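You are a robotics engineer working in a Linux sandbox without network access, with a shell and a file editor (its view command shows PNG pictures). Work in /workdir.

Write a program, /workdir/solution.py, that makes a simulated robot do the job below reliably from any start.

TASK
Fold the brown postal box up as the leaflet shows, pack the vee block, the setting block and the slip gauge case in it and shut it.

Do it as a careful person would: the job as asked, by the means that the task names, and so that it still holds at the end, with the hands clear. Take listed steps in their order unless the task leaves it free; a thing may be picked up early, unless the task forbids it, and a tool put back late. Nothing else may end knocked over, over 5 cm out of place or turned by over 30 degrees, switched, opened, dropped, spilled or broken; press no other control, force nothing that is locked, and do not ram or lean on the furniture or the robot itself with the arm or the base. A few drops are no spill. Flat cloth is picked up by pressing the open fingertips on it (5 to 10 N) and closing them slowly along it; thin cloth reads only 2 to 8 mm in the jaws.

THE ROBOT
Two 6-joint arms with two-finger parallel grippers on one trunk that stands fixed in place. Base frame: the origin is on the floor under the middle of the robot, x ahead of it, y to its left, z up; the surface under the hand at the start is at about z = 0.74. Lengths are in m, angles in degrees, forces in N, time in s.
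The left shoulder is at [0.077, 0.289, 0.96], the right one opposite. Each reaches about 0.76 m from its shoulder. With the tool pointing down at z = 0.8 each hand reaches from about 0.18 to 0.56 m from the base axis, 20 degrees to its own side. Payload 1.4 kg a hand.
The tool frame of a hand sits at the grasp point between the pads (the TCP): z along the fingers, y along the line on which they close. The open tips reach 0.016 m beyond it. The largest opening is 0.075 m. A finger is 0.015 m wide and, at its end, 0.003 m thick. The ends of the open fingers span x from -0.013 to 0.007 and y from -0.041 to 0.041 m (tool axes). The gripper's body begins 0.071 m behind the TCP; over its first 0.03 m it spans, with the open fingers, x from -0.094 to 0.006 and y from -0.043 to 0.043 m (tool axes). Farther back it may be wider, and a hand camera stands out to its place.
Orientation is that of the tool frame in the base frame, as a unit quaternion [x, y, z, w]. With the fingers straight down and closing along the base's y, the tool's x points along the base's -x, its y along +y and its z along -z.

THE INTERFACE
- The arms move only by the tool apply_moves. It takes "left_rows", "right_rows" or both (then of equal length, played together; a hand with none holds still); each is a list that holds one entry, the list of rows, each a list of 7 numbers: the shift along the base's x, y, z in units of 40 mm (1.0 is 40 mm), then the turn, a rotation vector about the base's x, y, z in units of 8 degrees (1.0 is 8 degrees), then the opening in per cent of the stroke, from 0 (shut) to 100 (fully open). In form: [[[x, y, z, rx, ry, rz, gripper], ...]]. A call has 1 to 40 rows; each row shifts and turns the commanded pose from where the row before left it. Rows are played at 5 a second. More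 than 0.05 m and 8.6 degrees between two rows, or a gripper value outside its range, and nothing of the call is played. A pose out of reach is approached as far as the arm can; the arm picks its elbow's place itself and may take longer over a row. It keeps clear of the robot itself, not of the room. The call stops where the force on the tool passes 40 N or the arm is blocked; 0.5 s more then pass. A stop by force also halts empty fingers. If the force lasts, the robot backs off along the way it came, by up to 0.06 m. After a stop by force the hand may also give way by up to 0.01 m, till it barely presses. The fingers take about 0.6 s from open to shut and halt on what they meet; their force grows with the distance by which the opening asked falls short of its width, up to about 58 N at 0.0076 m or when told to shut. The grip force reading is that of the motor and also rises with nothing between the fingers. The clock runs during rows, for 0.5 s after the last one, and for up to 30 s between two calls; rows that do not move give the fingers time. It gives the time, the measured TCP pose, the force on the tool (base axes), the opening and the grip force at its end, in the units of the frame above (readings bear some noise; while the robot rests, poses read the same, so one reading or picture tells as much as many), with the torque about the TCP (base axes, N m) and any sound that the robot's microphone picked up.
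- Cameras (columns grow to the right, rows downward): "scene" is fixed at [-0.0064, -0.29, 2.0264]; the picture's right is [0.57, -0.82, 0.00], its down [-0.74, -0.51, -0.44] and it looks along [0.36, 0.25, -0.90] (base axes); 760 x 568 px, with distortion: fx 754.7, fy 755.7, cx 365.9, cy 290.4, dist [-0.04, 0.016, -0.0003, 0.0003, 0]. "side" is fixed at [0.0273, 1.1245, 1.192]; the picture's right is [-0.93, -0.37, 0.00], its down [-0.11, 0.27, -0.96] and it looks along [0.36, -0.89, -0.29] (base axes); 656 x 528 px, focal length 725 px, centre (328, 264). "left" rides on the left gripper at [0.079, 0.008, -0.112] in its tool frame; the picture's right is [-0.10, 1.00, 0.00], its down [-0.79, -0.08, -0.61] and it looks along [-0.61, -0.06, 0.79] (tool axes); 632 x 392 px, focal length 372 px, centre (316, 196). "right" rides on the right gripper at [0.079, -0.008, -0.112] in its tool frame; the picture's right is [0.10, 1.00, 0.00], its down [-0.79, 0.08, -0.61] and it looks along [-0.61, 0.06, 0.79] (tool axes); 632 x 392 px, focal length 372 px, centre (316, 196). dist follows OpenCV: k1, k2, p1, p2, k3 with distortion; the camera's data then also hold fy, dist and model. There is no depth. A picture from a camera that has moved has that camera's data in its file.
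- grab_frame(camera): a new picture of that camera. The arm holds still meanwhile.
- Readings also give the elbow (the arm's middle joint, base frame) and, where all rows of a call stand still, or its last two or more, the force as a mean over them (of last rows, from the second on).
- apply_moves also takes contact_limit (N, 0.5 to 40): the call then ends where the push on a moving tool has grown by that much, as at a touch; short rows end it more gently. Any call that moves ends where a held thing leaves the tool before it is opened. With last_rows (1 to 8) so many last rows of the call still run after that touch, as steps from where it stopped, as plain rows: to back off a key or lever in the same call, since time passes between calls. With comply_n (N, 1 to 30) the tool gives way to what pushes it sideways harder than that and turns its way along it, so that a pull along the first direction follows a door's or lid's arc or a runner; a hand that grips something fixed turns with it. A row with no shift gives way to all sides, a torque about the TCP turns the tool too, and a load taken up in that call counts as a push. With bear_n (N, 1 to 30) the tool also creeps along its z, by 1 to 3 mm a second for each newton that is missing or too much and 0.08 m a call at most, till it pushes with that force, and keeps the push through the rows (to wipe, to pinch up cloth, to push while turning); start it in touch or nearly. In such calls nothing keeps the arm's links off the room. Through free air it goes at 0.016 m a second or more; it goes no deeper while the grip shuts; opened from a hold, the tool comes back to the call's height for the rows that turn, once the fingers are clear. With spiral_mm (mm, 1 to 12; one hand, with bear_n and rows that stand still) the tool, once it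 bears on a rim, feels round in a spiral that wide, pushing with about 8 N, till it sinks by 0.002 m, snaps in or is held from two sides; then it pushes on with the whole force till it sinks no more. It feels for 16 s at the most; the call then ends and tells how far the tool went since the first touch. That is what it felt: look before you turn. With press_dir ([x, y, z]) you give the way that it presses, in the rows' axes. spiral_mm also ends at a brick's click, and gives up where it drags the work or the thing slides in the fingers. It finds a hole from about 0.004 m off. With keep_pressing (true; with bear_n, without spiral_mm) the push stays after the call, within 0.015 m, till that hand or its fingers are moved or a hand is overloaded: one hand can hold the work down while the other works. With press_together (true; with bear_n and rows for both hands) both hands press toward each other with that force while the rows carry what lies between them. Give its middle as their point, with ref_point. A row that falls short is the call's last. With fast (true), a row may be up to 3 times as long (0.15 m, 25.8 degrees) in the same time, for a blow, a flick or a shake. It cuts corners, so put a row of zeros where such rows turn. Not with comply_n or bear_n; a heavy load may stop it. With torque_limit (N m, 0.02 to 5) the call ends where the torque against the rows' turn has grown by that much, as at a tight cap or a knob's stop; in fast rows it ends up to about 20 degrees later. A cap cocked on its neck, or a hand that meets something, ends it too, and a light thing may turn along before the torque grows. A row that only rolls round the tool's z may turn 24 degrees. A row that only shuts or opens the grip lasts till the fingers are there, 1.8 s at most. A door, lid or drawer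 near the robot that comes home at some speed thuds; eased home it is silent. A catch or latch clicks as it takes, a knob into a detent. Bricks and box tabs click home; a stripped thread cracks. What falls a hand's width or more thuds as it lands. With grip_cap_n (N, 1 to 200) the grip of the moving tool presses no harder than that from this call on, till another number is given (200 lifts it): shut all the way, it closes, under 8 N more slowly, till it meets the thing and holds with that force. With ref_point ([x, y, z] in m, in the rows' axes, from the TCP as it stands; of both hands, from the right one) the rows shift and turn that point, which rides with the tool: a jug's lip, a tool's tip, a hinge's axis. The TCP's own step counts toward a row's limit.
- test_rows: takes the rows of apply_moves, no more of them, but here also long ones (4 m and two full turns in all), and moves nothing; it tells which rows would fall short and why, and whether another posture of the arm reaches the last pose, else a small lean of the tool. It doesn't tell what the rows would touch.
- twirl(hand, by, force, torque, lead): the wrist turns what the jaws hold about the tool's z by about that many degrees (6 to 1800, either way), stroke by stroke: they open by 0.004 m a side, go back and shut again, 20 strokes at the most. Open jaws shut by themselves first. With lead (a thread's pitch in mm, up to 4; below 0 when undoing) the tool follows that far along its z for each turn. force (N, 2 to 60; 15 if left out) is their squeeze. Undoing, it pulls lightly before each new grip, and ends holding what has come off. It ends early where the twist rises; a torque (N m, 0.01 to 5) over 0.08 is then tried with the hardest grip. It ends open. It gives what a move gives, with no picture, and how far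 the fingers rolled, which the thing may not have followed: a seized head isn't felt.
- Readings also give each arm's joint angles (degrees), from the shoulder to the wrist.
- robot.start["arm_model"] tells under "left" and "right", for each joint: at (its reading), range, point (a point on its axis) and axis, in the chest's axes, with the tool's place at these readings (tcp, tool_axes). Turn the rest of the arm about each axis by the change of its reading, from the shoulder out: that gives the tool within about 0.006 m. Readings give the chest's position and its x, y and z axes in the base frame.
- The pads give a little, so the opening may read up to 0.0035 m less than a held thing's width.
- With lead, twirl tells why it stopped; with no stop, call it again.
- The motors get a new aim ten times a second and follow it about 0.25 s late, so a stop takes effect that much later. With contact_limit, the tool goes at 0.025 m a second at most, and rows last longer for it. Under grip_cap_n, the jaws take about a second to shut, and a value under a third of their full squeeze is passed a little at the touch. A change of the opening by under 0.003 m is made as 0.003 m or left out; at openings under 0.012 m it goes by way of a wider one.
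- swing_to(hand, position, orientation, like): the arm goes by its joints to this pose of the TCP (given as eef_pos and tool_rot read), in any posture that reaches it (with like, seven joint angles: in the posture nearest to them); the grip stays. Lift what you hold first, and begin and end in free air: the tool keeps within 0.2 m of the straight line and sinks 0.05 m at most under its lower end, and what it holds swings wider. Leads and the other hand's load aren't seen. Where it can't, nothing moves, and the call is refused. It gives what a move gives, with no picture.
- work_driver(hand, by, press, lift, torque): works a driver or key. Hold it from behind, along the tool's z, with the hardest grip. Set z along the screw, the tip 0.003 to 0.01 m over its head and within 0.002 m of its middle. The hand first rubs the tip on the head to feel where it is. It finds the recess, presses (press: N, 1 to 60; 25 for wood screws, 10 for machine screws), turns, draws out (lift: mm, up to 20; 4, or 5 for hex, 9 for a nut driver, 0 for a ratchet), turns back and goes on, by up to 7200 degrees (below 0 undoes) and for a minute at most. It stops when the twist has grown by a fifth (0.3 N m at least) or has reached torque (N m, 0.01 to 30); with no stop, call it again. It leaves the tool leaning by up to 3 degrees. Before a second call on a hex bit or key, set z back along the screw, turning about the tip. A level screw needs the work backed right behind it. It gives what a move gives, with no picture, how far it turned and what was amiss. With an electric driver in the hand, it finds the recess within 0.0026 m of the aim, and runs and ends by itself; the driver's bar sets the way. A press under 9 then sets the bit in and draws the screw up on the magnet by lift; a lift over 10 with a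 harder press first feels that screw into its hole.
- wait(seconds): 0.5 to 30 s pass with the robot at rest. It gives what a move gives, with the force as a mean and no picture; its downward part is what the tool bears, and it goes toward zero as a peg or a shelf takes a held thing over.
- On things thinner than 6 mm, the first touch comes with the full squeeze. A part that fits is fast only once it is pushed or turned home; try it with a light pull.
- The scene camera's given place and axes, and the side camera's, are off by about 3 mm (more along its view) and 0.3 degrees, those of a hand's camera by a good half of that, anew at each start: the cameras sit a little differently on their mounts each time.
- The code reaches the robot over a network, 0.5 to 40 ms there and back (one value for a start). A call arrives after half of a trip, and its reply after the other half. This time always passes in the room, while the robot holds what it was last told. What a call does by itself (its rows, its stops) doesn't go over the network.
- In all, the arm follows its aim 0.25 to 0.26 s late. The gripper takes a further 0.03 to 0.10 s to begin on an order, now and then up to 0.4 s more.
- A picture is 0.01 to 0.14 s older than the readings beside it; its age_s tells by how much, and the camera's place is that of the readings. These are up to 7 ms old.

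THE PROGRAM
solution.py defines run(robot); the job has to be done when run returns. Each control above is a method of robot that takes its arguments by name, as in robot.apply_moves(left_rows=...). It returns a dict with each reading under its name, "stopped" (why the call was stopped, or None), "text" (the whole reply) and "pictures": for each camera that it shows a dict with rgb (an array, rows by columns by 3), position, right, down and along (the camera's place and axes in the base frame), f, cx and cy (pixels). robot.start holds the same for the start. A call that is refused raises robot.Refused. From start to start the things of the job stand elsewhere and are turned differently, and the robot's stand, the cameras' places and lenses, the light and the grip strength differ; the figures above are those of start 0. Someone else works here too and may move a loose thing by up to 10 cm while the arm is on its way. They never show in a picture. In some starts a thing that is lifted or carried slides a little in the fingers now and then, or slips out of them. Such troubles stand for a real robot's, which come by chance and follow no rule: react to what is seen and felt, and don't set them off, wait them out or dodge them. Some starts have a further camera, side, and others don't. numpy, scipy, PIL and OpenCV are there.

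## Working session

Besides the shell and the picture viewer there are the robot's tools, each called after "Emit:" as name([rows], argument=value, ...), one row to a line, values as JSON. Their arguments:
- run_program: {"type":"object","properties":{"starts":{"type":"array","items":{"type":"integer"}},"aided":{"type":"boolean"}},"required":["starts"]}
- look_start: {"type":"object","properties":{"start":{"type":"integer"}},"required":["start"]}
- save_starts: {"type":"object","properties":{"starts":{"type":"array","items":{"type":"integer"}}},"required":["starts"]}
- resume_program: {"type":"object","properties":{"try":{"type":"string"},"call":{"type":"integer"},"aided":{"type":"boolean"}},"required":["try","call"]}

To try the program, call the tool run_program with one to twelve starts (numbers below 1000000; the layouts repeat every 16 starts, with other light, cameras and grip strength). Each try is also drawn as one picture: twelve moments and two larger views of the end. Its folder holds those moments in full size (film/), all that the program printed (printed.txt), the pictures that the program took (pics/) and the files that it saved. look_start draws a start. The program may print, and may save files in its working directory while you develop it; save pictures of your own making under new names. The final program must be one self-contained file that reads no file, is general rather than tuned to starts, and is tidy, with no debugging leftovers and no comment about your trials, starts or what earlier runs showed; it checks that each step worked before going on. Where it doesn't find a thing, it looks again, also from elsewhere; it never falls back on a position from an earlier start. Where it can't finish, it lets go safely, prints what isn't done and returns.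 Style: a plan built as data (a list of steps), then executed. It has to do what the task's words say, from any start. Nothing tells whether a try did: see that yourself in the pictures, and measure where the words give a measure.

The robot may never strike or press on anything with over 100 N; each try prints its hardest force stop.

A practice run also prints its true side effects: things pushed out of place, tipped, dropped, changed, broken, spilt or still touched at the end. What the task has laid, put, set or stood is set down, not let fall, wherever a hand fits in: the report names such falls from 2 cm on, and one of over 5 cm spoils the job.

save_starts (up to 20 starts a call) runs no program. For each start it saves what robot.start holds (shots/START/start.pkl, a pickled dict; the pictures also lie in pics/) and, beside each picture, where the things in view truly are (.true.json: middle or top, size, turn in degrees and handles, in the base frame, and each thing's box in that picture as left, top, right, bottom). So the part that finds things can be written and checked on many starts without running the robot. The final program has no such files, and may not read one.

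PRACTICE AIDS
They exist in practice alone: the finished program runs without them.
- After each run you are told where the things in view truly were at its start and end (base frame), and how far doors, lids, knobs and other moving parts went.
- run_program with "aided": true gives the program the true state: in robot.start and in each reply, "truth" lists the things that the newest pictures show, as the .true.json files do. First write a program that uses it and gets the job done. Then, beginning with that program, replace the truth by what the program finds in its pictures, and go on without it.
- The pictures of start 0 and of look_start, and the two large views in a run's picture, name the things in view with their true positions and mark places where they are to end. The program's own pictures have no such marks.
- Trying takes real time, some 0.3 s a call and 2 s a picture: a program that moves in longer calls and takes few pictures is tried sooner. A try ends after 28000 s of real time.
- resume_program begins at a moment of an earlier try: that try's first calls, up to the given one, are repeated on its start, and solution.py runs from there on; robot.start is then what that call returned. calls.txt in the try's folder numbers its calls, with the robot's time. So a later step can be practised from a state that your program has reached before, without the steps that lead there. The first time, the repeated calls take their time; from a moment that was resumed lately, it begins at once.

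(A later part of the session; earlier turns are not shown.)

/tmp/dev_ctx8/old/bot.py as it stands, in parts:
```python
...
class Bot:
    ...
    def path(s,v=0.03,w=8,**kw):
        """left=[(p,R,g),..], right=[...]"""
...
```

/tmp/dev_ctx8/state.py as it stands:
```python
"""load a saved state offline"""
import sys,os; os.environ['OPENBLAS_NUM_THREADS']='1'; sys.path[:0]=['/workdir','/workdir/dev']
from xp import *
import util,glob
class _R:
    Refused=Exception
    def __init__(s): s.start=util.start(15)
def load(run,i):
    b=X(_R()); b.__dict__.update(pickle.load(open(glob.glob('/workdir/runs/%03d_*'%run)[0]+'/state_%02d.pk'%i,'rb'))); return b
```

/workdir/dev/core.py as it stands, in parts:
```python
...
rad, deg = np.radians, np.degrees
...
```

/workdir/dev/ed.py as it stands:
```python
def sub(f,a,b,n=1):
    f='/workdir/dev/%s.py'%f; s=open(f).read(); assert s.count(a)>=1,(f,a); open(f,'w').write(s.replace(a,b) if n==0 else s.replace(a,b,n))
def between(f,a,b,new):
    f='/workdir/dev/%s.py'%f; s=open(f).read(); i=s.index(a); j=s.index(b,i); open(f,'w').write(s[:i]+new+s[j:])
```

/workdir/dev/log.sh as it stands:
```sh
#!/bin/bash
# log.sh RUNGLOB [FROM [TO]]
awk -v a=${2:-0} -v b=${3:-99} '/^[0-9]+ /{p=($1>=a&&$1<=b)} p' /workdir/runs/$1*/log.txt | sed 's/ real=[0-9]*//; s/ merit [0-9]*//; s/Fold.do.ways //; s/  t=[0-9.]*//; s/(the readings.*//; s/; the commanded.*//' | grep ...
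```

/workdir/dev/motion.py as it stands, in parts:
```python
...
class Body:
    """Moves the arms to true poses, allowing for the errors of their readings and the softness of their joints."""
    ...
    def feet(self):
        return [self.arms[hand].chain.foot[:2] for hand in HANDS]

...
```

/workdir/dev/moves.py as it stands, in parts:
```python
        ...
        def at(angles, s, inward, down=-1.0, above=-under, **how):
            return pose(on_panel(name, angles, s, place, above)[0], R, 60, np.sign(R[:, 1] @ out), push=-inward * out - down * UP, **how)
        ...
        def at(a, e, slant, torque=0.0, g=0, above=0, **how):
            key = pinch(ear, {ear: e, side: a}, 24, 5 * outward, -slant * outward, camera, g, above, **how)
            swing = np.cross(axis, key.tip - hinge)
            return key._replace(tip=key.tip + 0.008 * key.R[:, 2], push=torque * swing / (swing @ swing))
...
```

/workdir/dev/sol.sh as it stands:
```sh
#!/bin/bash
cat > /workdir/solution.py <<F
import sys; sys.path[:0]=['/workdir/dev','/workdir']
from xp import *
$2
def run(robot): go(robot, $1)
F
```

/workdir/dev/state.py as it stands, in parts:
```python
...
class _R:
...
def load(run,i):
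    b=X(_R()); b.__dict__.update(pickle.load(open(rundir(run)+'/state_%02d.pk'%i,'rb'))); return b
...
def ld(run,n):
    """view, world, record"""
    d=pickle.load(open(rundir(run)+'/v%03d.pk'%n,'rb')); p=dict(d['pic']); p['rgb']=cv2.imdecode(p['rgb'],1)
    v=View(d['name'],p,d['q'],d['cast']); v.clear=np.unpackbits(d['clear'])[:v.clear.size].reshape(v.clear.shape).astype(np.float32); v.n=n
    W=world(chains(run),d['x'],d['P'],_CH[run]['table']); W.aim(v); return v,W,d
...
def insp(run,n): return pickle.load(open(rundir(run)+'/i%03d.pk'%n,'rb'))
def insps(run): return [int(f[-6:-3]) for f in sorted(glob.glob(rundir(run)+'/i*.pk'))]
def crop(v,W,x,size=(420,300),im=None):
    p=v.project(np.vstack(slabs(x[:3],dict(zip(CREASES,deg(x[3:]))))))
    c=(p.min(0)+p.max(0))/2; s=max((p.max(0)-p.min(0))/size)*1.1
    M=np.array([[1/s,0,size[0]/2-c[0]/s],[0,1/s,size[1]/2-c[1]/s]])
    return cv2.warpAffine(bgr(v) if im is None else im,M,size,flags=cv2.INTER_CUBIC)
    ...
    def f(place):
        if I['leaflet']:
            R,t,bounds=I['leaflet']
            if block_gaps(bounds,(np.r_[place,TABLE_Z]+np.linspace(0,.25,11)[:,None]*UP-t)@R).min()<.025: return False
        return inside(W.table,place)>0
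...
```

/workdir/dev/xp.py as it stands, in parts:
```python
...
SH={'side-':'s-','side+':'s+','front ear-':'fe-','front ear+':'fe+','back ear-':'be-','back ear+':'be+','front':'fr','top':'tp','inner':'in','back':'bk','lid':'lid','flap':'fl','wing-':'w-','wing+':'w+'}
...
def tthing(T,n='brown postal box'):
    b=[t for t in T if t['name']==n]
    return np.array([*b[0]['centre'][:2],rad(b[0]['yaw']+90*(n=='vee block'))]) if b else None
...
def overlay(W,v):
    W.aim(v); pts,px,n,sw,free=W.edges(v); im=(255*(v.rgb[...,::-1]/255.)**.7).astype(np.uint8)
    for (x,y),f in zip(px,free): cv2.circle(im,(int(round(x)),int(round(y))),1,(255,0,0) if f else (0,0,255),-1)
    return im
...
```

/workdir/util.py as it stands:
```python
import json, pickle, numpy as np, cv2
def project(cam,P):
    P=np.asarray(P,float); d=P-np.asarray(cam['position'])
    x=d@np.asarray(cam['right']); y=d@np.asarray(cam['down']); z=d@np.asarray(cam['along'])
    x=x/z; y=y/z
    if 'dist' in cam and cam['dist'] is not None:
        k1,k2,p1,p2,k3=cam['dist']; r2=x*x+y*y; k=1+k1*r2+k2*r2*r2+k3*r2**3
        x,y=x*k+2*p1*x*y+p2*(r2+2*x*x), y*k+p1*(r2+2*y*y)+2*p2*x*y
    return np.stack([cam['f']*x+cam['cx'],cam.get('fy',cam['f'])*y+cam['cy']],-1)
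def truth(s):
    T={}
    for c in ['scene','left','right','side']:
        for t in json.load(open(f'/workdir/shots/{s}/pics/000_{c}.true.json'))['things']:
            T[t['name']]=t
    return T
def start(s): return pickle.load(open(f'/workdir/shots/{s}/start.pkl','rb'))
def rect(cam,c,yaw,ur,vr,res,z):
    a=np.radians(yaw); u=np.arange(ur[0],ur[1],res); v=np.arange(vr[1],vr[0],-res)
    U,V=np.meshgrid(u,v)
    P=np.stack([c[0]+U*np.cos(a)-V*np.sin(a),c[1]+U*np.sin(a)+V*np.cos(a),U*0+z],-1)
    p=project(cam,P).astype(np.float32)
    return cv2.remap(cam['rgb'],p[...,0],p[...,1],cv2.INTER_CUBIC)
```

Emit:
resume_program(try="148_start27", call=496, aided=true)

```text
start 27: the program ran to its end; ended at 1157 s after 35 calls; force stops 0; side effects: none; picture: runs/157_start27/film.png
truly, at the start (base frame, m): brown postal box middle [0.358, 0.062, 0.741], turned -75.0 degrees; vee block middle [0.449, -0.068, 0.752], turned 95.0 degrees; brown postal box inside top [0.36, 0.063, 0.743], turned -75.0 degrees; setting block middle [0.509, -0.147, 0.75], turned 166.0 degrees; slip gauge case middle [0.603, -0.093, 0.751], turned 35.0 degrees; brown postal box left side middle [0.332, 0.159, 0.741], turned to 0.0 degrees (shut 90.0, open 0.0); brown postal box left front ear middle [0.244, 0.135, 0.741], turned to 0.0 degrees (shut 90.0, open 0.0); brown postal box front wall middle [0.271, 0.038, 0.741], turned to -0.0 degrees (shut 90.0, open 0.0); brown postal box wall top middle [0.249, 0.033, 0.741], turned to 0.0 degrees (shut 90.0, open 0.0); brown postal box left back ear middle [0.419, 0.182, 0.741], turned to 0.0 degrees (shut 90.0, open 0.0); brown postal box inner wall middle [0.228, 0.027, 0.741], turned to 0.0 degrees (shut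 90.0, open 0.0); brown postal box back wall middle [0.446, 0.086, 0.741], turned to -0.0 degrees (shut 90.0, open 0.0); brown postal box right front ear middle [0.296, -0.059, 0.741], turned to 0.0 degrees (shut 90.0, open 0.0); brown postal box right side middle [0.385, -0.035, 0.741], turned to 0.0 degrees (shut 90.0, open 0.0); brown postal box left lid wing middle [0.507, 0.197, 0.741], turned to 0.0 degrees (shut 90.0, open 0.0); brown postal box right back ear middle [0.471, -0.011, 0.741], turned to 0.0 degrees (shut 90.0, open 0.0)
truly, at the end (base frame, m): brown postal box middle [0.398, 0.091, 0.741], turned -14.0 degrees; vee block middle [0.424, 0.052, 0.755], turned 77.0 degrees; brown postal box inside top [0.398, 0.092, 0.743], turned -14.0 degrees; setting block middle [0.36, 0.069, 0.753], turned 166.0 degrees; slip gauge case middle [0.407, 0.123, 0.754], turned -14.0 degrees; brown postal box lid flap middle [0.426, 0.206, 0.913], turned to -4.6 degrees (shut 90.0, open 0.0); brown postal box left lid wing middle [0.345, 0.201, 0.837], turned to 87.1 degrees (shut 90.0, open 0.0); brown postal box lid middle [0.424, 0.196, 0.832], turned to 42.4 degrees (shut 90.0, open 0.0); brown postal box left back ear middle [0.356, 0.173, 0.76], turned to 85.1 degrees (shut 90.0, open 0.0); brown postal box right lid wing middle [0.494, 0.164, 0.836], turned to 93.8 degrees (shut 90.0, open 0.0); brown postal box back wall middle [0.418, 0.174, 0.754], turned to 40.7 degrees (shut 90.0, open 0.0); brown postal box left side middle [0.319, 0.11, 0.761], turned to 89.8 degrees (shut 90.0, open 0.0); brown postal box right back ear middle [0.473, 0.144, 0.76], turned to 85.4 degrees (shut 90.0, open 0.0); brown postal box wall top middle [0.382, 0.024, 0.779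], turned to 89.9 degrees (shut 90.0, open 0.0); brown postal box front wall middle [0.381, 0.021, 0.761], turned to 89.2 degrees (shut 90.0, open 0.0); brown postal box inner wall middle [0.383, 0.028, 0.761], turned to 89.0 degrees (shut 90.0, open 0.0)
truly, parts that move: brown postal box left side turns from 90 (shut) to 0 (open) degrees: 0 at the start, 0 to 89.8 on the way, 89.8 at the end; brown postal box left front ear turns from 90 (shut) to 0 (open) degrees: 0 at the start, 0 to 0 on the way, 0 at the end; brown postal box front wall turns from 90 (shut) to 0 (open) degrees: -0 at the start, -0 to 89.2 on the way, 89.2 at the end; brown postal box wall top turns from 90 (shut) to 0 (open) degrees: 0 at the start, 0 to 89.9 on the way, 89.9 at the end; brown postal box left back ear turns from 90 (shut) to 0 (open) degrees: 0 at the start, 0 to 90.1 on the way, 85.1 at the end; brown postal box inner wall turns from 90 (shut) to 0 (open) degrees: 0 at the start, 0 to 89 on the way, 89 at the end; brown postal box back wall turns from 90 (shut) to 0 (open) degrees: -0 at the start, -0 to 90.7 on the way, 40.7 at the end; brown postal box right front ear turns from 90 (shut) to 0 (open) degrees: 0 at the start, 0 to 89.5 on the way, 89.5 at the end
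left: ['shut the lid']
```

```bash
cd /workdir && dev/log.sh 157_start27 | cut -c1-200 | tail -n +13; cat dev/model.py
```

```text
   (0,-5,122) l d(-2,1,-1) F(0,0,-0) g0/25 a(0,0,-0) box(-2,-2,-0) lid=43
   (0,-20,101) l d(-2,-1,-0) F(0,0,0) g0/25 a(0,0,-0) box(-2,-2,-0) lid=56
   (0,-24,80) l d(-1,-6,-0) F(0,1,-0) g0/25 a(-1,0,-0) box(-2,-2,-0) lid=69
   (0,-56,87) l d(-1,3,-4) F(0,-1,0) g66/0 a(1,0,0) box(-2,-2,-0) 
   (0,-55,73) l d(-2,-1,-4) F(0,0,0) g69/0 a(0,1,-0) box(-2,-2,-0) 
   (0,-48,69) l d(-2,-1,-3) F(0,0,-0) g60/0 a(0,1,0) box(-2,-2,-0) 
   (0,-40,67) l d(-2,-4,1) F(0,1,-1) g50/3 a(-1,0,-1) box(-2,-2,-0) bk=84 lid=75
   (0,-34,68) l d(-1,-4,5) F(1,2,-3) g45/6 a(0,0,-1) box(-2,-2,-0) lid=73 fl=60
   (0,-35,54) l d(-3,-5,-2) F(0,2,-1) g43/3 a(-1,1,-1) box(-6,18,-0) bk=86 lid=87 fl=-6 w+=94
   (0,-39,50) l d(-3,-4,-1) F(0,1,-2) g38/1 a(-1,0,-0) box(-6,19,-0) lid=90 fl=-27
   (0,-48,53) l d(-3,3,-3) F(0,0,-1) g41/1 a(1,1,-0) box(-6,19,-0) lid=92 fl=-29
   (0,-50,46) l d(-4,2,-2) F(1,0,-3) g41/1 a(0,1,-0) box(-6,19,-0) fl=-22
   (0,-50,63) l d(0,0,2) F(0,0,-1) g41/0 a(0,0,-0) box(-6,19,-0) lid=85 fl=-6
   (0,-20,143) l d(1,1,0) F(0,0,-0) g41/0 a(0,0,-0) box(-6,19,-0) bk=73 lid=64
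    => i171 box(-4,20,-0) bk=41 lid=42 fl=-5 peak 9 | err fl+10 w-+22
LEFT ['shut the lid'] t=1154
from core import *


def mirrored(half):
    return half + [(-u, v) for u, v in half[::-1]]


def flipped(points):
    return [(-u, v) for u, v in points[::-1]]


# The blank in mm, as it lies flat: u runs across it, v towards the lid. name: (parent, crease, outline)
PANELS = {
    'base': (None, None, mirrored([(81.5, -71.5), (81.5, 71.5)])),
    'front': ('base', ((81.5, -71.5), (-81.5, -71.5)), mirrored([(81.5, -109.7), (81.5, -71.5)])),
    'top': ('front', ((79, -109.7), (-79, -109.7)), mirrored([(79, -116.4), (79, -109.7)])),
    'inner': ('top', ((79, -116.4), (-79, -116.4)),
              mirrored([(28, -152), (30, -155), (60, -155), (62, -152), (77, -152), (79, -116.4)])),
    'back': ('base', ((-81.5, 71.5), (81.5, 71.5)), mirrored([(81.5, 71.5), (81.5, 109.5)])),
    'lid': ('back', ((-77, 109.5), (77, 109.5)), mirrored([(77, 109.5), (77, 114), (77, 238), (77, 242.8)])),
    'flap': ('lid', ((-72, 242.8), (72, 242.8)), mirrored([(72, 242.8), (61, 273)])),
}
for _name, _parent, _crease, _outline in (
        ('side', 'base', [(81.5, 68.1), (81.5, -68.1)], [(81.5, -68.1), (119.7, -68.1), (119.7, 68.1), (81.5, 68.1)]),
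        ('front ear', 'side+', [(118, -68.1), (84.5, -68.1)],
         [(84.5, -68.1), (84.5, -117), (108, -117), (118, -97), (118, -68.1)]),
        ('back ear', 'side+', [(84.5, 68.1), (118, 68.1)],
         [(84.5, 68.1), (118, 68.1), (118, 96), (109, 115.3), (84.5, 115.3)]),
        ('wing', 'lid', [(77, 238), (77, 114)],
         [(77, 114), (85, 119), (95, 129), (102, 139), (107, 150), (107, 226), (77, 238)])):
    PANELS[_name + '+'] = (_parent, _crease, _outline)
    PANELS[_name + '-'] = (_parent.replace('+', '-'), flipped(_crease), flipped(_outline))
SLOTS = [[(27, -62.8), (63, -62.8), (63, -66.8), (27, -66.8)], [(-63, -62.8), (-27, -62.8), (-27, -66.8), (-63, -66.8)]]
CREASES = [name for name in PANELS if name != 'base']
NAMES = list(PANELS)
TRAY = dict.fromkeys(('front', 'top', 'inner', 'side-', 'side+', 'front ear-', 'front ear+'), 90)


class Item(NamedTuple):
    """A thing to pack: its size (mm), weight (N), colour, how light it is, its share of the box and its groove (mm)."""
    size: tuple
    weight: float
    colour: str
    shade: int
    cell: tuple
    groove: tuple = ()

    def bounds(self):
        return np.array(self.size) * [[-0.0005, -0.0005, 0], [0.0005, 0.0005, 0.001]]

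    def corners(self):
        return np.array(list(product(*self.bounds().T)))

    def slot(self):
        return np.r_[np.mean(self.cell, 0) / 1000, CARD]

    def faces(self):
        """The corners of its upper faces."""
        x, y, z = np.array(self.size) / [2, 2, 1]
        ridge = [(-y, z), *self.groove, (y, z)]
        return np.array([[(end, *point) for point in pair for end in (-x, x)] for pair in zip(ridge, ridge[1:])]) / 1000

    def period(self):
        """The turn after which it looks much the same."""
        return np.pi if self.size[0] > 1.2 * self.size[1] else np.pi / 2


ITEMS = {'vee block': Item((45, 40, 25), 2.5, 'steel', -1, ((7, -55), (72, 12)), ((-14, 25), (0, 10), (14, 25))),
         'setting block': Item((60, 40, 20), 3.0, 'steel', 1, ((-72, -55), (11, 12))),
         'slip gauge case': Item((72, 44, 22), 1.5, 'wood', 0, ((-72, 9), (72, 72)))}
LEAFLET = np.array([[-0.21, 0, -0.02], [0.21, 0.3, 0]])
LEAFLET_LEAN = 60


def on_blank(points):
    points = np.array(points, float) / 1000
    return np.concatenate([points, np.full(points.shape[:-1] + (1,), CARD / 2)], -1)


HINGES = {name: (on_blank(PANELS[name][1]).mean(0), unit(np.diff(on_blank(PANELS[name][1]), axis=0)[0]))
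          for name in CREASES}


@lru_cache(4096)
def bend(name, angle):
    middle, way = HINGES[name]
    turn = about(way, angle)
    return turn, middle - turn @ middle


def panel_frame(name, angles):
    """A panel's turn and shift from the flat blank, in the box's frame."""
    if name == 'base':
        return np.eye(3), np.zeros(3)
    (R, t), (turn, shift) = panel_frame(PANELS[name][0], angles), bend(name, angles.get(name, 0.0))
    return R @ turn, R @ shift + t


def fold(angles):
    return {name: panel_frame(name, angles) for name in NAMES}


def carries(crease, name):
    while name is not None and name != crease:
        name = PANELS[name][0]
    return name is not None


def edge_samples(step=0.004):
    """Points along all edges: place, direction, panel, and the crease they lie on (0 for a cut edge)."""
    rows = []
    for i, name in enumerate(NAMES):
        loops = [PANELS[name][2]] + (SLOTS if name == 'base' else [])
        for loop in map(on_blank, loops):
            for a, b in zip(loop, np.roll(loop, -1, 0)):
                length = np.linalg.norm(b - a)
                if length < 0.0038:
                    continue
                n = max(1, round(length / step))
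                for p in a + (b - a) * ((np.arange(n) + 0.5) / n)[:, None]:
                    on = 0
                    for k, other in enumerate(NAMES[1:], 1):
                        if name in (other, PANELS[other][0]):
                            c, d = on_blank(PANELS[other][1])
                            s = np.clip((p - c) @ (d - c) / ((d - c) @ (d - c)), 0, 1)
                            if np.linalg.norm(c + s * (d - c) - p) < 0.0006:
                                on = k
                    if on in (0, i):
                        rows.append((p, (b - a) / length, i, on))
    return [np.array(column) for column in zip(*rows)]


EDGE_POINT, EDGE_WAY, EDGE_PANEL, EDGE_CREASE = edge_samples()
CARRIES = np.array([[carries(crease, name) for crease in CREASES] for name in NAMES])
HULLS = [cv2.convexHull(on_blank(PANELS[name][2])[:, :2].astype(np.float32))[:, 0].astype(float) for name in NAMES]
SLABS = [np.array([(u, v, z) for u, v in hull for z in (0, CARD)]) for hull in HULLS]


def slabs(pose, angles):
    """The corners of every panel, in the base frame."""
    frame, placed = frame_at(*pose), fold(angles)
    return [put(frame, put(placed[name], slab)) for name, slab in zip(NAMES, SLABS)]


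def settled(state):
    """The box's (x, y, yaw, creases), given that a front which stays upright holds the whole tray square."""
    square = np.isin(['x', 'y', 'yaw', *CREASES], list(TRAY)) & (state[3 + CREASES.index('front')] > rad(75))
    return np.where(square, rad(90), state)


def inside(hull, points):
    """How far points lie inside a convex outline (below zero outside)."""
    ways = unit(np.roll(hull, -1, 0) - hull)
    d = points[..., None, :] - hull
    return (ways[:, 0] * d[..., 1] - ways[:, 1] * d[..., 0]).min(-1)


def first_panel(placed, eye, rays):
    """For rays from the eye (box frame): how many ray lengths away the first panel is, and which it is."""
    nearest, which = np.full(len(rays), np.inf), np.full(len(rays), -1)
    for i, name in enumerate(NAMES):
        R, t = placed[name]
        origin, d = R.T @ (eye - t), rays @ R
        with np.errstate(divide='ignore', invalid='ignore'):
            s = (CARD / 2 + np.sign(origin[2] - CARD / 2) * CARD / 2 - origin[2]) / d[:, 2]
            hit = (s > 0) & (s < nearest) & (inside(HULLS[i], origin[:2] + s[:, None] * d[:, :2]) > 0)
        nearest[hit], which[hit] = s[hit], i
    return nearest, which
```

```bash
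cd /workdir && cp dev/old/moves_156.py dev/moves.py && python3 - <<'E'
import sys; sys.path[:0]=['dev']
from ed import *
between('moves',"at((-28, 82), 12, 52, (-0.5, -1), pause=2),","at((-30, 52), 12, 40","""at((-28, 82), 12, 56, (-0.5, -1), pause=2), at((-27, 82), -10, 54, (-0.5, -1), pace=0.5, pause=1),
            at((-25, 82), -18, 45, (0, -1), pace=0.4), at((-23, 82), -24, 37, (0.5, -0.5), pace=0.4),
            at((-21, 83), -29, 31, (2, 0), pace=0.4, pause=3), at((-22, 68), -29, 28, (2, -1), pace=0.4),
            at((-28, 55), -28, 26, (2, -2), pace=0.4, pause=2), at((-30, 54), -14, 32, (0, -2), pace=0.5), """)
E
dev/sol.sh "resume=('148_start27',28), detail=('shut',), tries=1"
```

```text
(no output)
```

Emit:
resume_program(try="148_start27", call=496, aided=true)

```text
start 27: the program ran to its end; ended at 1158 s after 36 calls; force stops 0; side effects: none; picture: runs/158_start27/film.png
truly, at the start (base frame, m): brown postal box middle [0.358, 0.062, 0.741], turned -75.0 degrees; vee block middle [0.449, -0.068, 0.752], turned 95.0 degrees; brown postal box inside top [0.36, 0.063, 0.743], turned -75.0 degrees; setting block middle [0.509, -0.147, 0.75], turned 166.0 degrees; slip gauge case middle [0.603, -0.093, 0.751], turned 35.0 degrees; brown postal box left side middle [0.332, 0.159, 0.741], turned to 0.0 degrees (shut 90.0, open 0.0); brown postal box left front ear middle [0.244, 0.135, 0.741], turned to 0.0 degrees (shut 90.0, open 0.0); brown postal box front wall middle [0.271, 0.038, 0.741], turned to -0.0 degrees (shut 90.0, open 0.0); brown postal box wall top middle [0.249, 0.033, 0.741], turned to 0.0 degrees (shut 90.0, open 0.0); brown postal box left back ear middle [0.419, 0.182, 0.741], turned to 0.0 degrees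 (shut 90.0, open 0.0); brown postal box inner wall middle [0.228, 0.027, 0.741], turned to 0.0 degrees (shut 90.0, open 0.0); brown postal box back wall middle [0.446, 0.086, 0.741], turned to -0.0 degrees (shut 90.0, open 0.0); brown postal box right front ear middle [0.296, -0.059, 0.741], turned to 0.0 degrees (shut 90.0, open 0.0); brown postal box right side middle [0.385, -0.035, 0.741], turned to 0.0 degrees (shut 90.0, open 0.0); brown postal box left lid wing middle [0.507, 0.197, 0.741], turned to 0.0 degrees (shut 90.0, open 0.0); brown postal box right back ear middle [0.471, -0.011, 0.741], turned to 0.0 degrees (shut 90.0, open 0.0)
truly, at the end (base frame, m): brown postal box middle [0.398, 0.09, 0.741], turned -15.0 degrees; vee block middle [0.423, 0.051, 0.755], turned 75.0 degrees; brown postal box inside top [0.399, 0.091, 0.743], turned -15.0 degrees; setting block middle [0.36, 0.068, 0.753], turned 165.0 degrees; slip gauge case middle [0.408, 0.122, 0.754], turned -15.0 degrees; brown postal box lid flap middle [0.429, 0.206, 0.911], turned to 24.5 degrees (shut 90.0, open 0.0); brown postal box left lid wing middle [0.348, 0.205, 0.836], turned to 87.2 degrees (shut 90.0, open 0.0); brown postal box lid middle [0.427, 0.198, 0.831], turned to 40.1 degrees (shut 90.0, open 0.0); brown postal box left back ear middle [0.358, 0.173, 0.76], turned to 85.0 degrees (shut 90.0, open 0.0); brown postal box right lid wing middle [0.497, 0.166, 0.836], turned to 93.7 degrees (shut 90.0, open 0.0); brown postal box back wall middle [0.42, 0.173, 0.754], turned to 40.0 degrees (shut 90.0, open 0.0); brown postal box left side middle [0.319, 0.111, 0.761], turned to 89.8 degrees (shut 90.0, open 0.0); brown postal box right back ear middle [0.474, 0.142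, 0.76], turned to 85.3 degrees (shut 90.0, open 0.0); brown postal box wall top middle [0.381, 0.023, 0.779], turned to 89.9 degrees (shut 90.0, open 0.0); brown postal box front wall middle [0.38, 0.02, 0.761], turned to 89.2 degrees (shut 90.0, open 0.0); brown postal box inner wall middle [0.382, 0.027, 0.761], turned to 89.0 degrees (shut 90.0, open 0.0)
truly, parts that move: brown postal box left side turns from 90 (shut) to 0 (open) degrees: 0 at the start, 0 to 89.8 on the way, 89.8 at the end; brown postal box left front ear turns from 90 (shut) to 0 (open) degrees: 0 at the start, 0 to 0 on the way, 0 at the end; brown postal box front wall turns from 90 (shut) to 0 (open) degrees: -0 at the start, -0 to 89.2 on the way, 89.2 at the end; brown postal box wall top turns from 90 (shut) to 0 (open) degrees: 0 at the start, 0 to 89.9 on the way, 89.9 at the end; brown postal box left back ear turns from 90 (shut) to 0 (open) degrees: 0 at the start, 0 to 90.1 on the way, 85 at the end; brown postal box inner wall turns from 90 (shut) to 0 (open) degrees: 0 at the start, 0 to 89 on the way, 89 at the end; brown postal box back wall turns from 90 (shut) to 0 (open) degrees: -0 at the start, -0 to 90.7 on the way, 40 at the end; brown postal box right front ear turns from 90 (shut) to 0 (open) degrees: 0 at the start, 0 to 89.5 on the way, 89.5 at the end
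left: ['shut the lid']
```

```bash
cd /workdir && dev/log.sh 158_start27 | cut -c1-200 | tail -n +15; grep -l "shut the lid" runs/*/log.txt | xargs grep -lE "^ +\(.*-37,7[0-9]\)" | tail -4
```

```text
   (0,-55,88) l d(-1,2,-3) F(0,-1,0) g56/0 a(0,0,0) box(-2,-1,-0) 
   (0,-54,77) l d(-1,-1,-3) F(0,0,0) g53/0 a(0,1,-0) box(-2,-1,-0) 
   (0,-46,75) l d(-1,-1,3) F(1,0,-2) g45/11 a(0,0,-0) box(-2,-1,-0) bk=86 fl=67
   (0,-40,74) l d(-1,1,6) F(1,0,-3) g41/9 a(1,0,-1) box(-2,-1,-0) bk=83 lid=71 fl=80
   (0,-35,75) l d(-2,2,9) F(1,2,-3) g38/7 a(1,0,-1) box(-2,-1,-0) fl=93
   (0,-34,61) l d(-1,-2,17) F(1,3,-7) g39/12 a(1,-1,-1) box(-2,-1,-0) fl=90
   (0,-39,49) l d(-6,9,5) F(0,0,-4) g44/13 a(4,1,-1) box(-6,18,-1) bk=85 lid=81 fl=73 w+=94
   (0,-46,50) l d(-5,3,1) F(0,0,-2) g45/3 a(1,1,-1) box(-6,18,-1) lid=87 fl=26
   (0,-50,56) l d(-5,5,-4) F(0,-1,-1) g40/0 a(1,1,-0) box(-6,18,-1) bk=89 fl=21
   (0,-50,46) l d(-6,4,-0) F(1,-1,-4) g40/0 a(1,1,-0) box(-6,18,-1) lid=90 fl=4
   (0,-50,63) l d(1,1,1) F(1,0,-1) g40/0 a(0,0,-0) box(-6,18,-1) lid=83 fl=21
   (0,-20,143) l d(1,1,0) F(0,0,-0) g40/0 a(0,0,-0) box(-6,18,-1) bk=71 lid=64
    => i171 box(-2,20,-1) bk=40 lid=40 fl=24 peak 11 | err w-+23
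LEFT ['shut the lid'] t=1156
runs/156_start27/log.txt
```

```bash
cd /workdir && cp dev/old/moves_156.py dev/moves.py; grep -n "^CARD\|^TABLE_Z" dev/core.py; cat > /tmp/a.py <<'E'
import sys; sys.path[:0]=['/workdir/dev']
from state import *
ims=[]
for run,n in (((148,30),-1),((148,31),-1),((148,25),-1),((148,27),222)):
    n=insps(run)[-1] if n<0 else n
    I=insp(run,n); f=lambda x:{SH[k]:round(deg(x[3+i]),1) for i,k in enumerate(CREASES) if k in('back','lid','flap','wing-','wing+')}
    print(run,f(I['true']),f(I['est']))
    v,W,d=ld(run,I['views'][2]); print([(t['name'][17:],np.round(t['centre'][2],4)) for t in d['truth'] if t['name'][17:] in ('','lid','lid flap','wall top')])
    if run[1]==30:
      for k in I['views'][:3]:
        v,W,d=ld(run,k); ims.append(crop(v,W,I['true'],(500,380)))
      for k in I['views'][:3]:
        v,W,d=ld(run,k); W.x[:17]=I['est']; ims.append(crop(v,W,I['true'],(500,380),overlay(W,v)))
cv2.imwrite('v/a.png',np.vstack([np.hstack(ims[:3]),np.hstack(ims[3:])]))
E
python3 /tmp/a.py
```

```text
18:TABLE_Z = 0.74
19:CARD = 0.003
(148, 30) {'bk': np.float64(86.9), 'lid': np.float64(95.9), 'fl': np.float64(83.4), 'w+': np.float64(93.9), 'w-': np.float64(93.5)} {'bk': np.float64(84.3), 'lid': np.float64(91.3), 'fl': np.float64(84.2), 'w+': np.float64(94.0), 'w-': np.float64(100.9)}
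[('', np.float64(0.741)), ('', np.float64(0.755)), ('', np.float64(0.753)), ('', np.float64(0.754)), ('wall top', np.float64(0.779)), ('lid', np.float64(0.776)), ('lid flap', np.float64(0.758)), ('', np.float64(0.873))]
(148, 31) {'bk': np.float64(87.5), 'lid': np.float64(95.3), 'fl': np.float64(84.1), 'w+': np.float64(93.0), 'w-': np.float64(90.3)} {'bk': np.float64(85.5), 'lid': np.float64(97.1), 'fl': np.float64(83.6), 'w+': np.float64(93.6), 'w-': np.float64(104.7)}
[('', np.float64(0.741)), ('', np.float64(0.755)), ('', np.float64(0.753)), ('', np.float64(0.754)), ('wall top', np.float64(0.779)), ('lid', np.float64(0.776)), ('lid flap', np.float64(0.758)), ('', np.float64(0.873))]
(148, 25) {'bk': np.float64(86.9), 'lid': np.float64(95.9), 'fl': np.float64(83.4), 'w+': np.float64(93.4), 'w-': np.float64(93.5)} {'bk': np.float64(84.7), 'lid': np.float64(91.3), 'fl': np.float64(84.8), 'w+': np.float64(95.3), 'w-': np.float64(102.1)}
[('', np.float64(0.741)), ('', np.float64(0.755)), ('', np.float64(0.753)), ('', np.float64(0.754)), ('wall top', np.float64(0.779)), ('lid', np.float64(0.776)), ('lid flap', np.float64(0.758)), ('', np.float64(0.873))]
(148, 27) {'bk': np.float64(86.1), 'lid': np.float64(88.2), 'fl': np.float64(88.6), 'w+': np.float64(93.0), 'w-': np.float64(87.1)} {'bk': np.float64(85.3), 'lid': np.float64(88.8), 'fl': np.float64(82.5), 'w+': np.float64(99.2), 'w-': np.float64(102.4)}
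[('', np.float64(0.741)), ('', np.float64(0.755)), ('', np.float64(0.753)), ('', np.float64(0.754)), ('wall top', np.float64(0.779)), ('lid', np.float64(0.786)), ('lid flap', np.float64(0.778)), ('', np.float64(0.873))]
```

View /workdir/v/a.png

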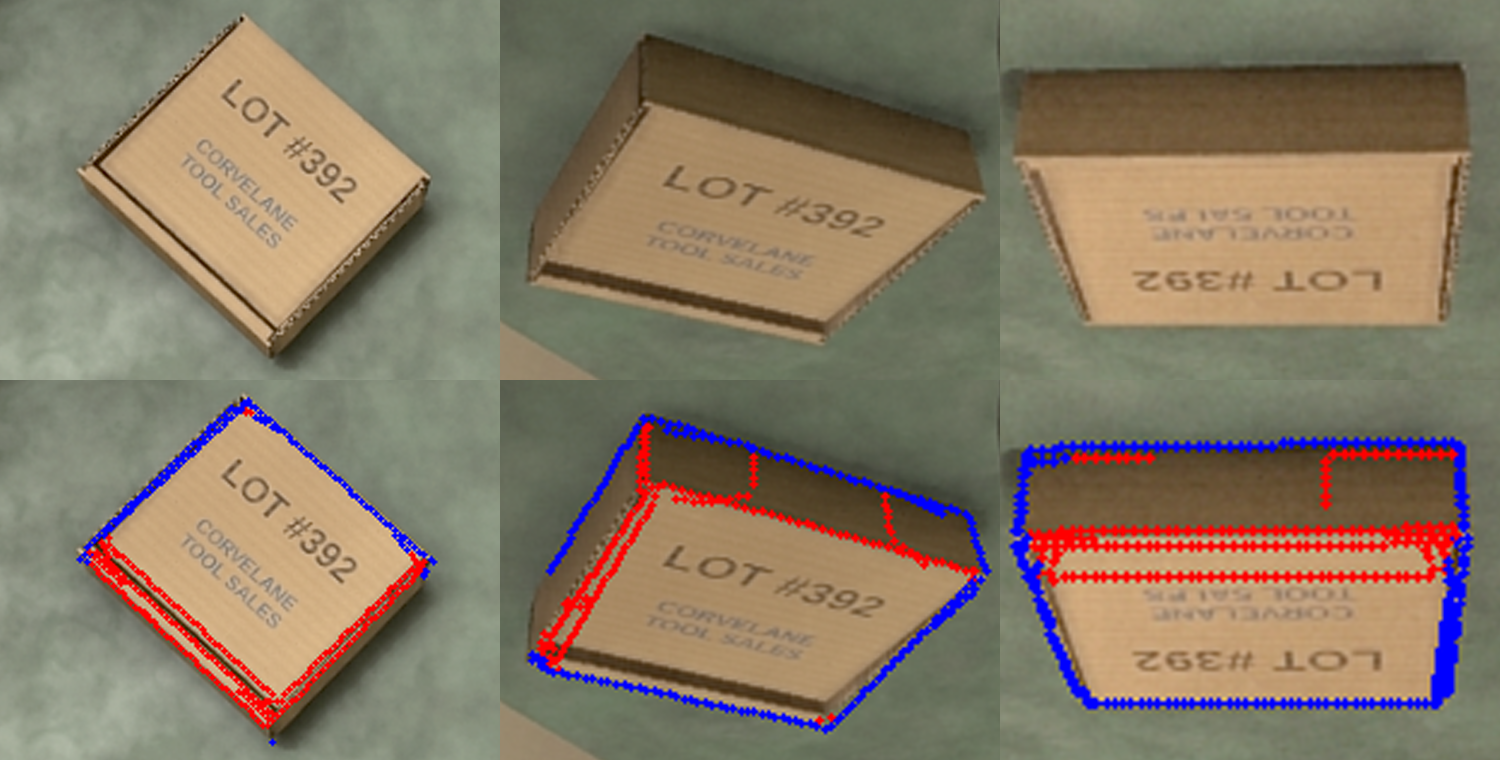

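```bash
cd /workdir
cat > /tmp/a.py <<'E'
import sys; sys.path[:0]=['/workdir/dev']
from state import *
import json
for s in range(32):
    S=util.start(s); T=None
    for f in glob.glob('shots/%d/pics/*scene*.true.json'%s): T=json.load(open(f))
    T=T if isinstance(T,list) else T.get('things',T)
    b=Body(type('R',(),{'start':S})); L,R=b.feet()
    o=[]
    for n in ITEMS:
        p=tthing(T,n)
        if p is not None and math.dist(p[:2],R)>.6: o.append('%s (%.0f,%.0f) R%.0f L%.0f'%(n[:3],*p[:2]*1000,1000*math.dist(p[:2],R),1000*math.dist(p[:2],L)))
    if o: print(s,*o,sep=' | ')
E
python3 /tmp/a.py; dev/log.sh 148_start26 25 25 | cut -c1-150 | head -40; cat dev/ev.py
```

```text
2 | sli (718,-2) R722 L724
4 | vee (652,-135) R615 L735 | sli (717,-23) R713 L732
5 | vee (552,74) R618 L541 | sli (680,29) R702 L677
6 | sli (636,139) R724 L598
8 | set (628,3) R644 L641 | sli (620,161) R725 L577
10 | vee (722,26) R738 L717
12 | set (633,-103) R606 L701
14 | vee (650,-35) R647 L678
15 | set (703,-279) R643 L865 | sli (664,-53) R653 L699
18 | sli (718,-2) R722 L724
20 | vee (652,-135) R614 L735 | sli (717,-23) R713 L732
21 | vee (552,74) R618 L541 | sli (680,29) R702 L677
22 | sli (636,139) R724 L598
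24 | set (628,2) R643 L641 | sli (620,161) R725 L577
26 | vee (722,26) R738 L716
28 | set (633,-103) R606 L701
30 | vee (650,-35) R647 L679
31 | set (703,-279) R644 L865 | sli (664,-53) R653 L700
25 pack the vee block call=436
  move_box.by_grip left room 31 (box) #14 (406,96,24)
    => i145 box(2,-3,1) peak 8
  shifts.by_push left vee block room 3 (joints) #93 (461,67,-13)
    sight v149 corr (10,0,5)
     (210,110) (733,27,53) -> (721,-64,257)
25 pack the vee block call=454
  shifts.by_push right vee block room 2 (joints) #71 (461,67,-13)
    sight v152 corr (3,2,1)
     (210,35) (724,-62,78) -> (732,-101,258)
25 pack the vee block call=463
  shifts.by_push right vee block room 11 (joints) #115 (461,67,-13)
    sight v156 corr (-3,5,4)
     (30,35) (736,-97,79) -> (733,-82,268)
25 pack the vee block call=475
pack the vee block: the vee block is out of reach
    => i159 box(0,0,-0) peak 14
25 pack the vee block call=479
  shifts.by_push right vee block room 14 (joints) #115 (461,67,-13)
    sight v163 corr (5,4,1)
     (15,35) (738,-78,89) -> (730,-62,-81)
25 pack the vee block call=488
  shifts.by_push right vee block room 4 (joints) #115 (461,67,-13)
    sight v166 corr (3,3,-0)
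     (15,35) (733,-58,99) -> (725,-44,-74)
25 pack the vee block call=497
  shifts.by_push left vee block room 3 (joints) #17 (461,67,-13)
    sight v169 corr (13,6,-1)
     (165,35) (738,-37,106) -> (719,-63,-84)
25 pack the vee block call=506
  shifts.by_push right vee block room 4 (joints) #109 (461,67,-13)
    sight v172 corr (1,5,-3)
     (15,110) (721,-57,96) -> (686,14,-47)
25 pack the vee block call=515
  shifts.by_push left vee block room 6 (joints) #35 (461,67,-13)
    sight v175 corr (-1,-3,0)
     (90,35) (686,11,132) -> (658,-13,-49)
25 pack the vee block call=525
  shifts.by_grip right vee block room 12 (joints) #190 (461,67,-13)
    sight v178 corr (5,3,0)
import sys; sys.path.insert(0,'/workdir/dev')
from state import *
import finding,vision
cv2.setNumThreads(1)
S0,S1=1.0,5
def one(runs):
  out=[]; W=None
  for run in (runs if isinstance(runs,list) else [runs]):
   for n in insps(run):
    I=insp(run,n); t0=time.time()
    if W is None: W=world(I['chains'],I['x'],I['P'],I['table']); W.x[:17]=I['before']
    before=W.x[:17].copy(); after=np.where(I['after']!=I['before'],I['after'],before); after[:3]=before[:3]+(I['after']-I['before'])[:3]
    for h in HANDS: W.slacken(h,True)
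    views=[ld(run,k)[0] for k in I['views']]
    for v in views:
        W.aim(v)
        for nm,p in I['places'].items(): v.hide(block_corners(*frame_at(*p),ITEMS[nm].bounds()*1.15))
        if I['leaflet']: v.hide(block_corners(*I['leaflet']))
    s=measure_box(views,I['table'],before,after,False)
    W.doubt(s,.003,np.where(s!=before,S1,S0)[3:])
    W.fit(views); ag=1-W.misfit(views)
    out.append((run,n,I['step'],I['true'],s,W.x[:17].copy(),ag,time.time()-t0))
  return out
def show(R,lim=6):
    last=None
    def err(x,t):
        d=deg(x-t)[3:]; d[2]+=d[1]; d[1]=0; return d
    for run,n,step,t,s,e,ag,dt in R:
        bad=[i for i in range(14) if abs(err(e,t)[i])>lim and (last is None or abs(err(e,t)[i]-last[i])>3)]; last=err(e,t)
        T=deg(t[3:]); T[2]+=T[1]
        if bad or ag<.93: print(run,n,step[:20],'|',*[f'{SH[CREASES[i]]}{T[i]:.0f}:{err(s,t)[i]:+.0f}{err(e,t)[i]:+.0f}' for i in bad],'| %.2f'%ag)
    print('rms',np.sqrt(np.mean([err(r[4],r[3])**2 for r in R],0)),'\n   ',np.sqrt(np.mean([err(r[5],r[3])**2 for r in R],0)),'time %.1f agree %.2f'%(np.mean([r[-1] for r in R]),np.mean([r[-2] for r in R])))
if __name__=='__main__':
    from multiprocessing import get_context
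    runs=eval(sys.argv[1])
    for a in sys.argv[2:]: exec(a,finding.__dict__); exec(a,vision.__dict__); exec(a)
    with get_context('fork').Pool(2) as p: R=sum(p.map(one,runs,1),[])
    pickle.dump(R,open('/tmp/ev.pk','wb')); show(R)
```

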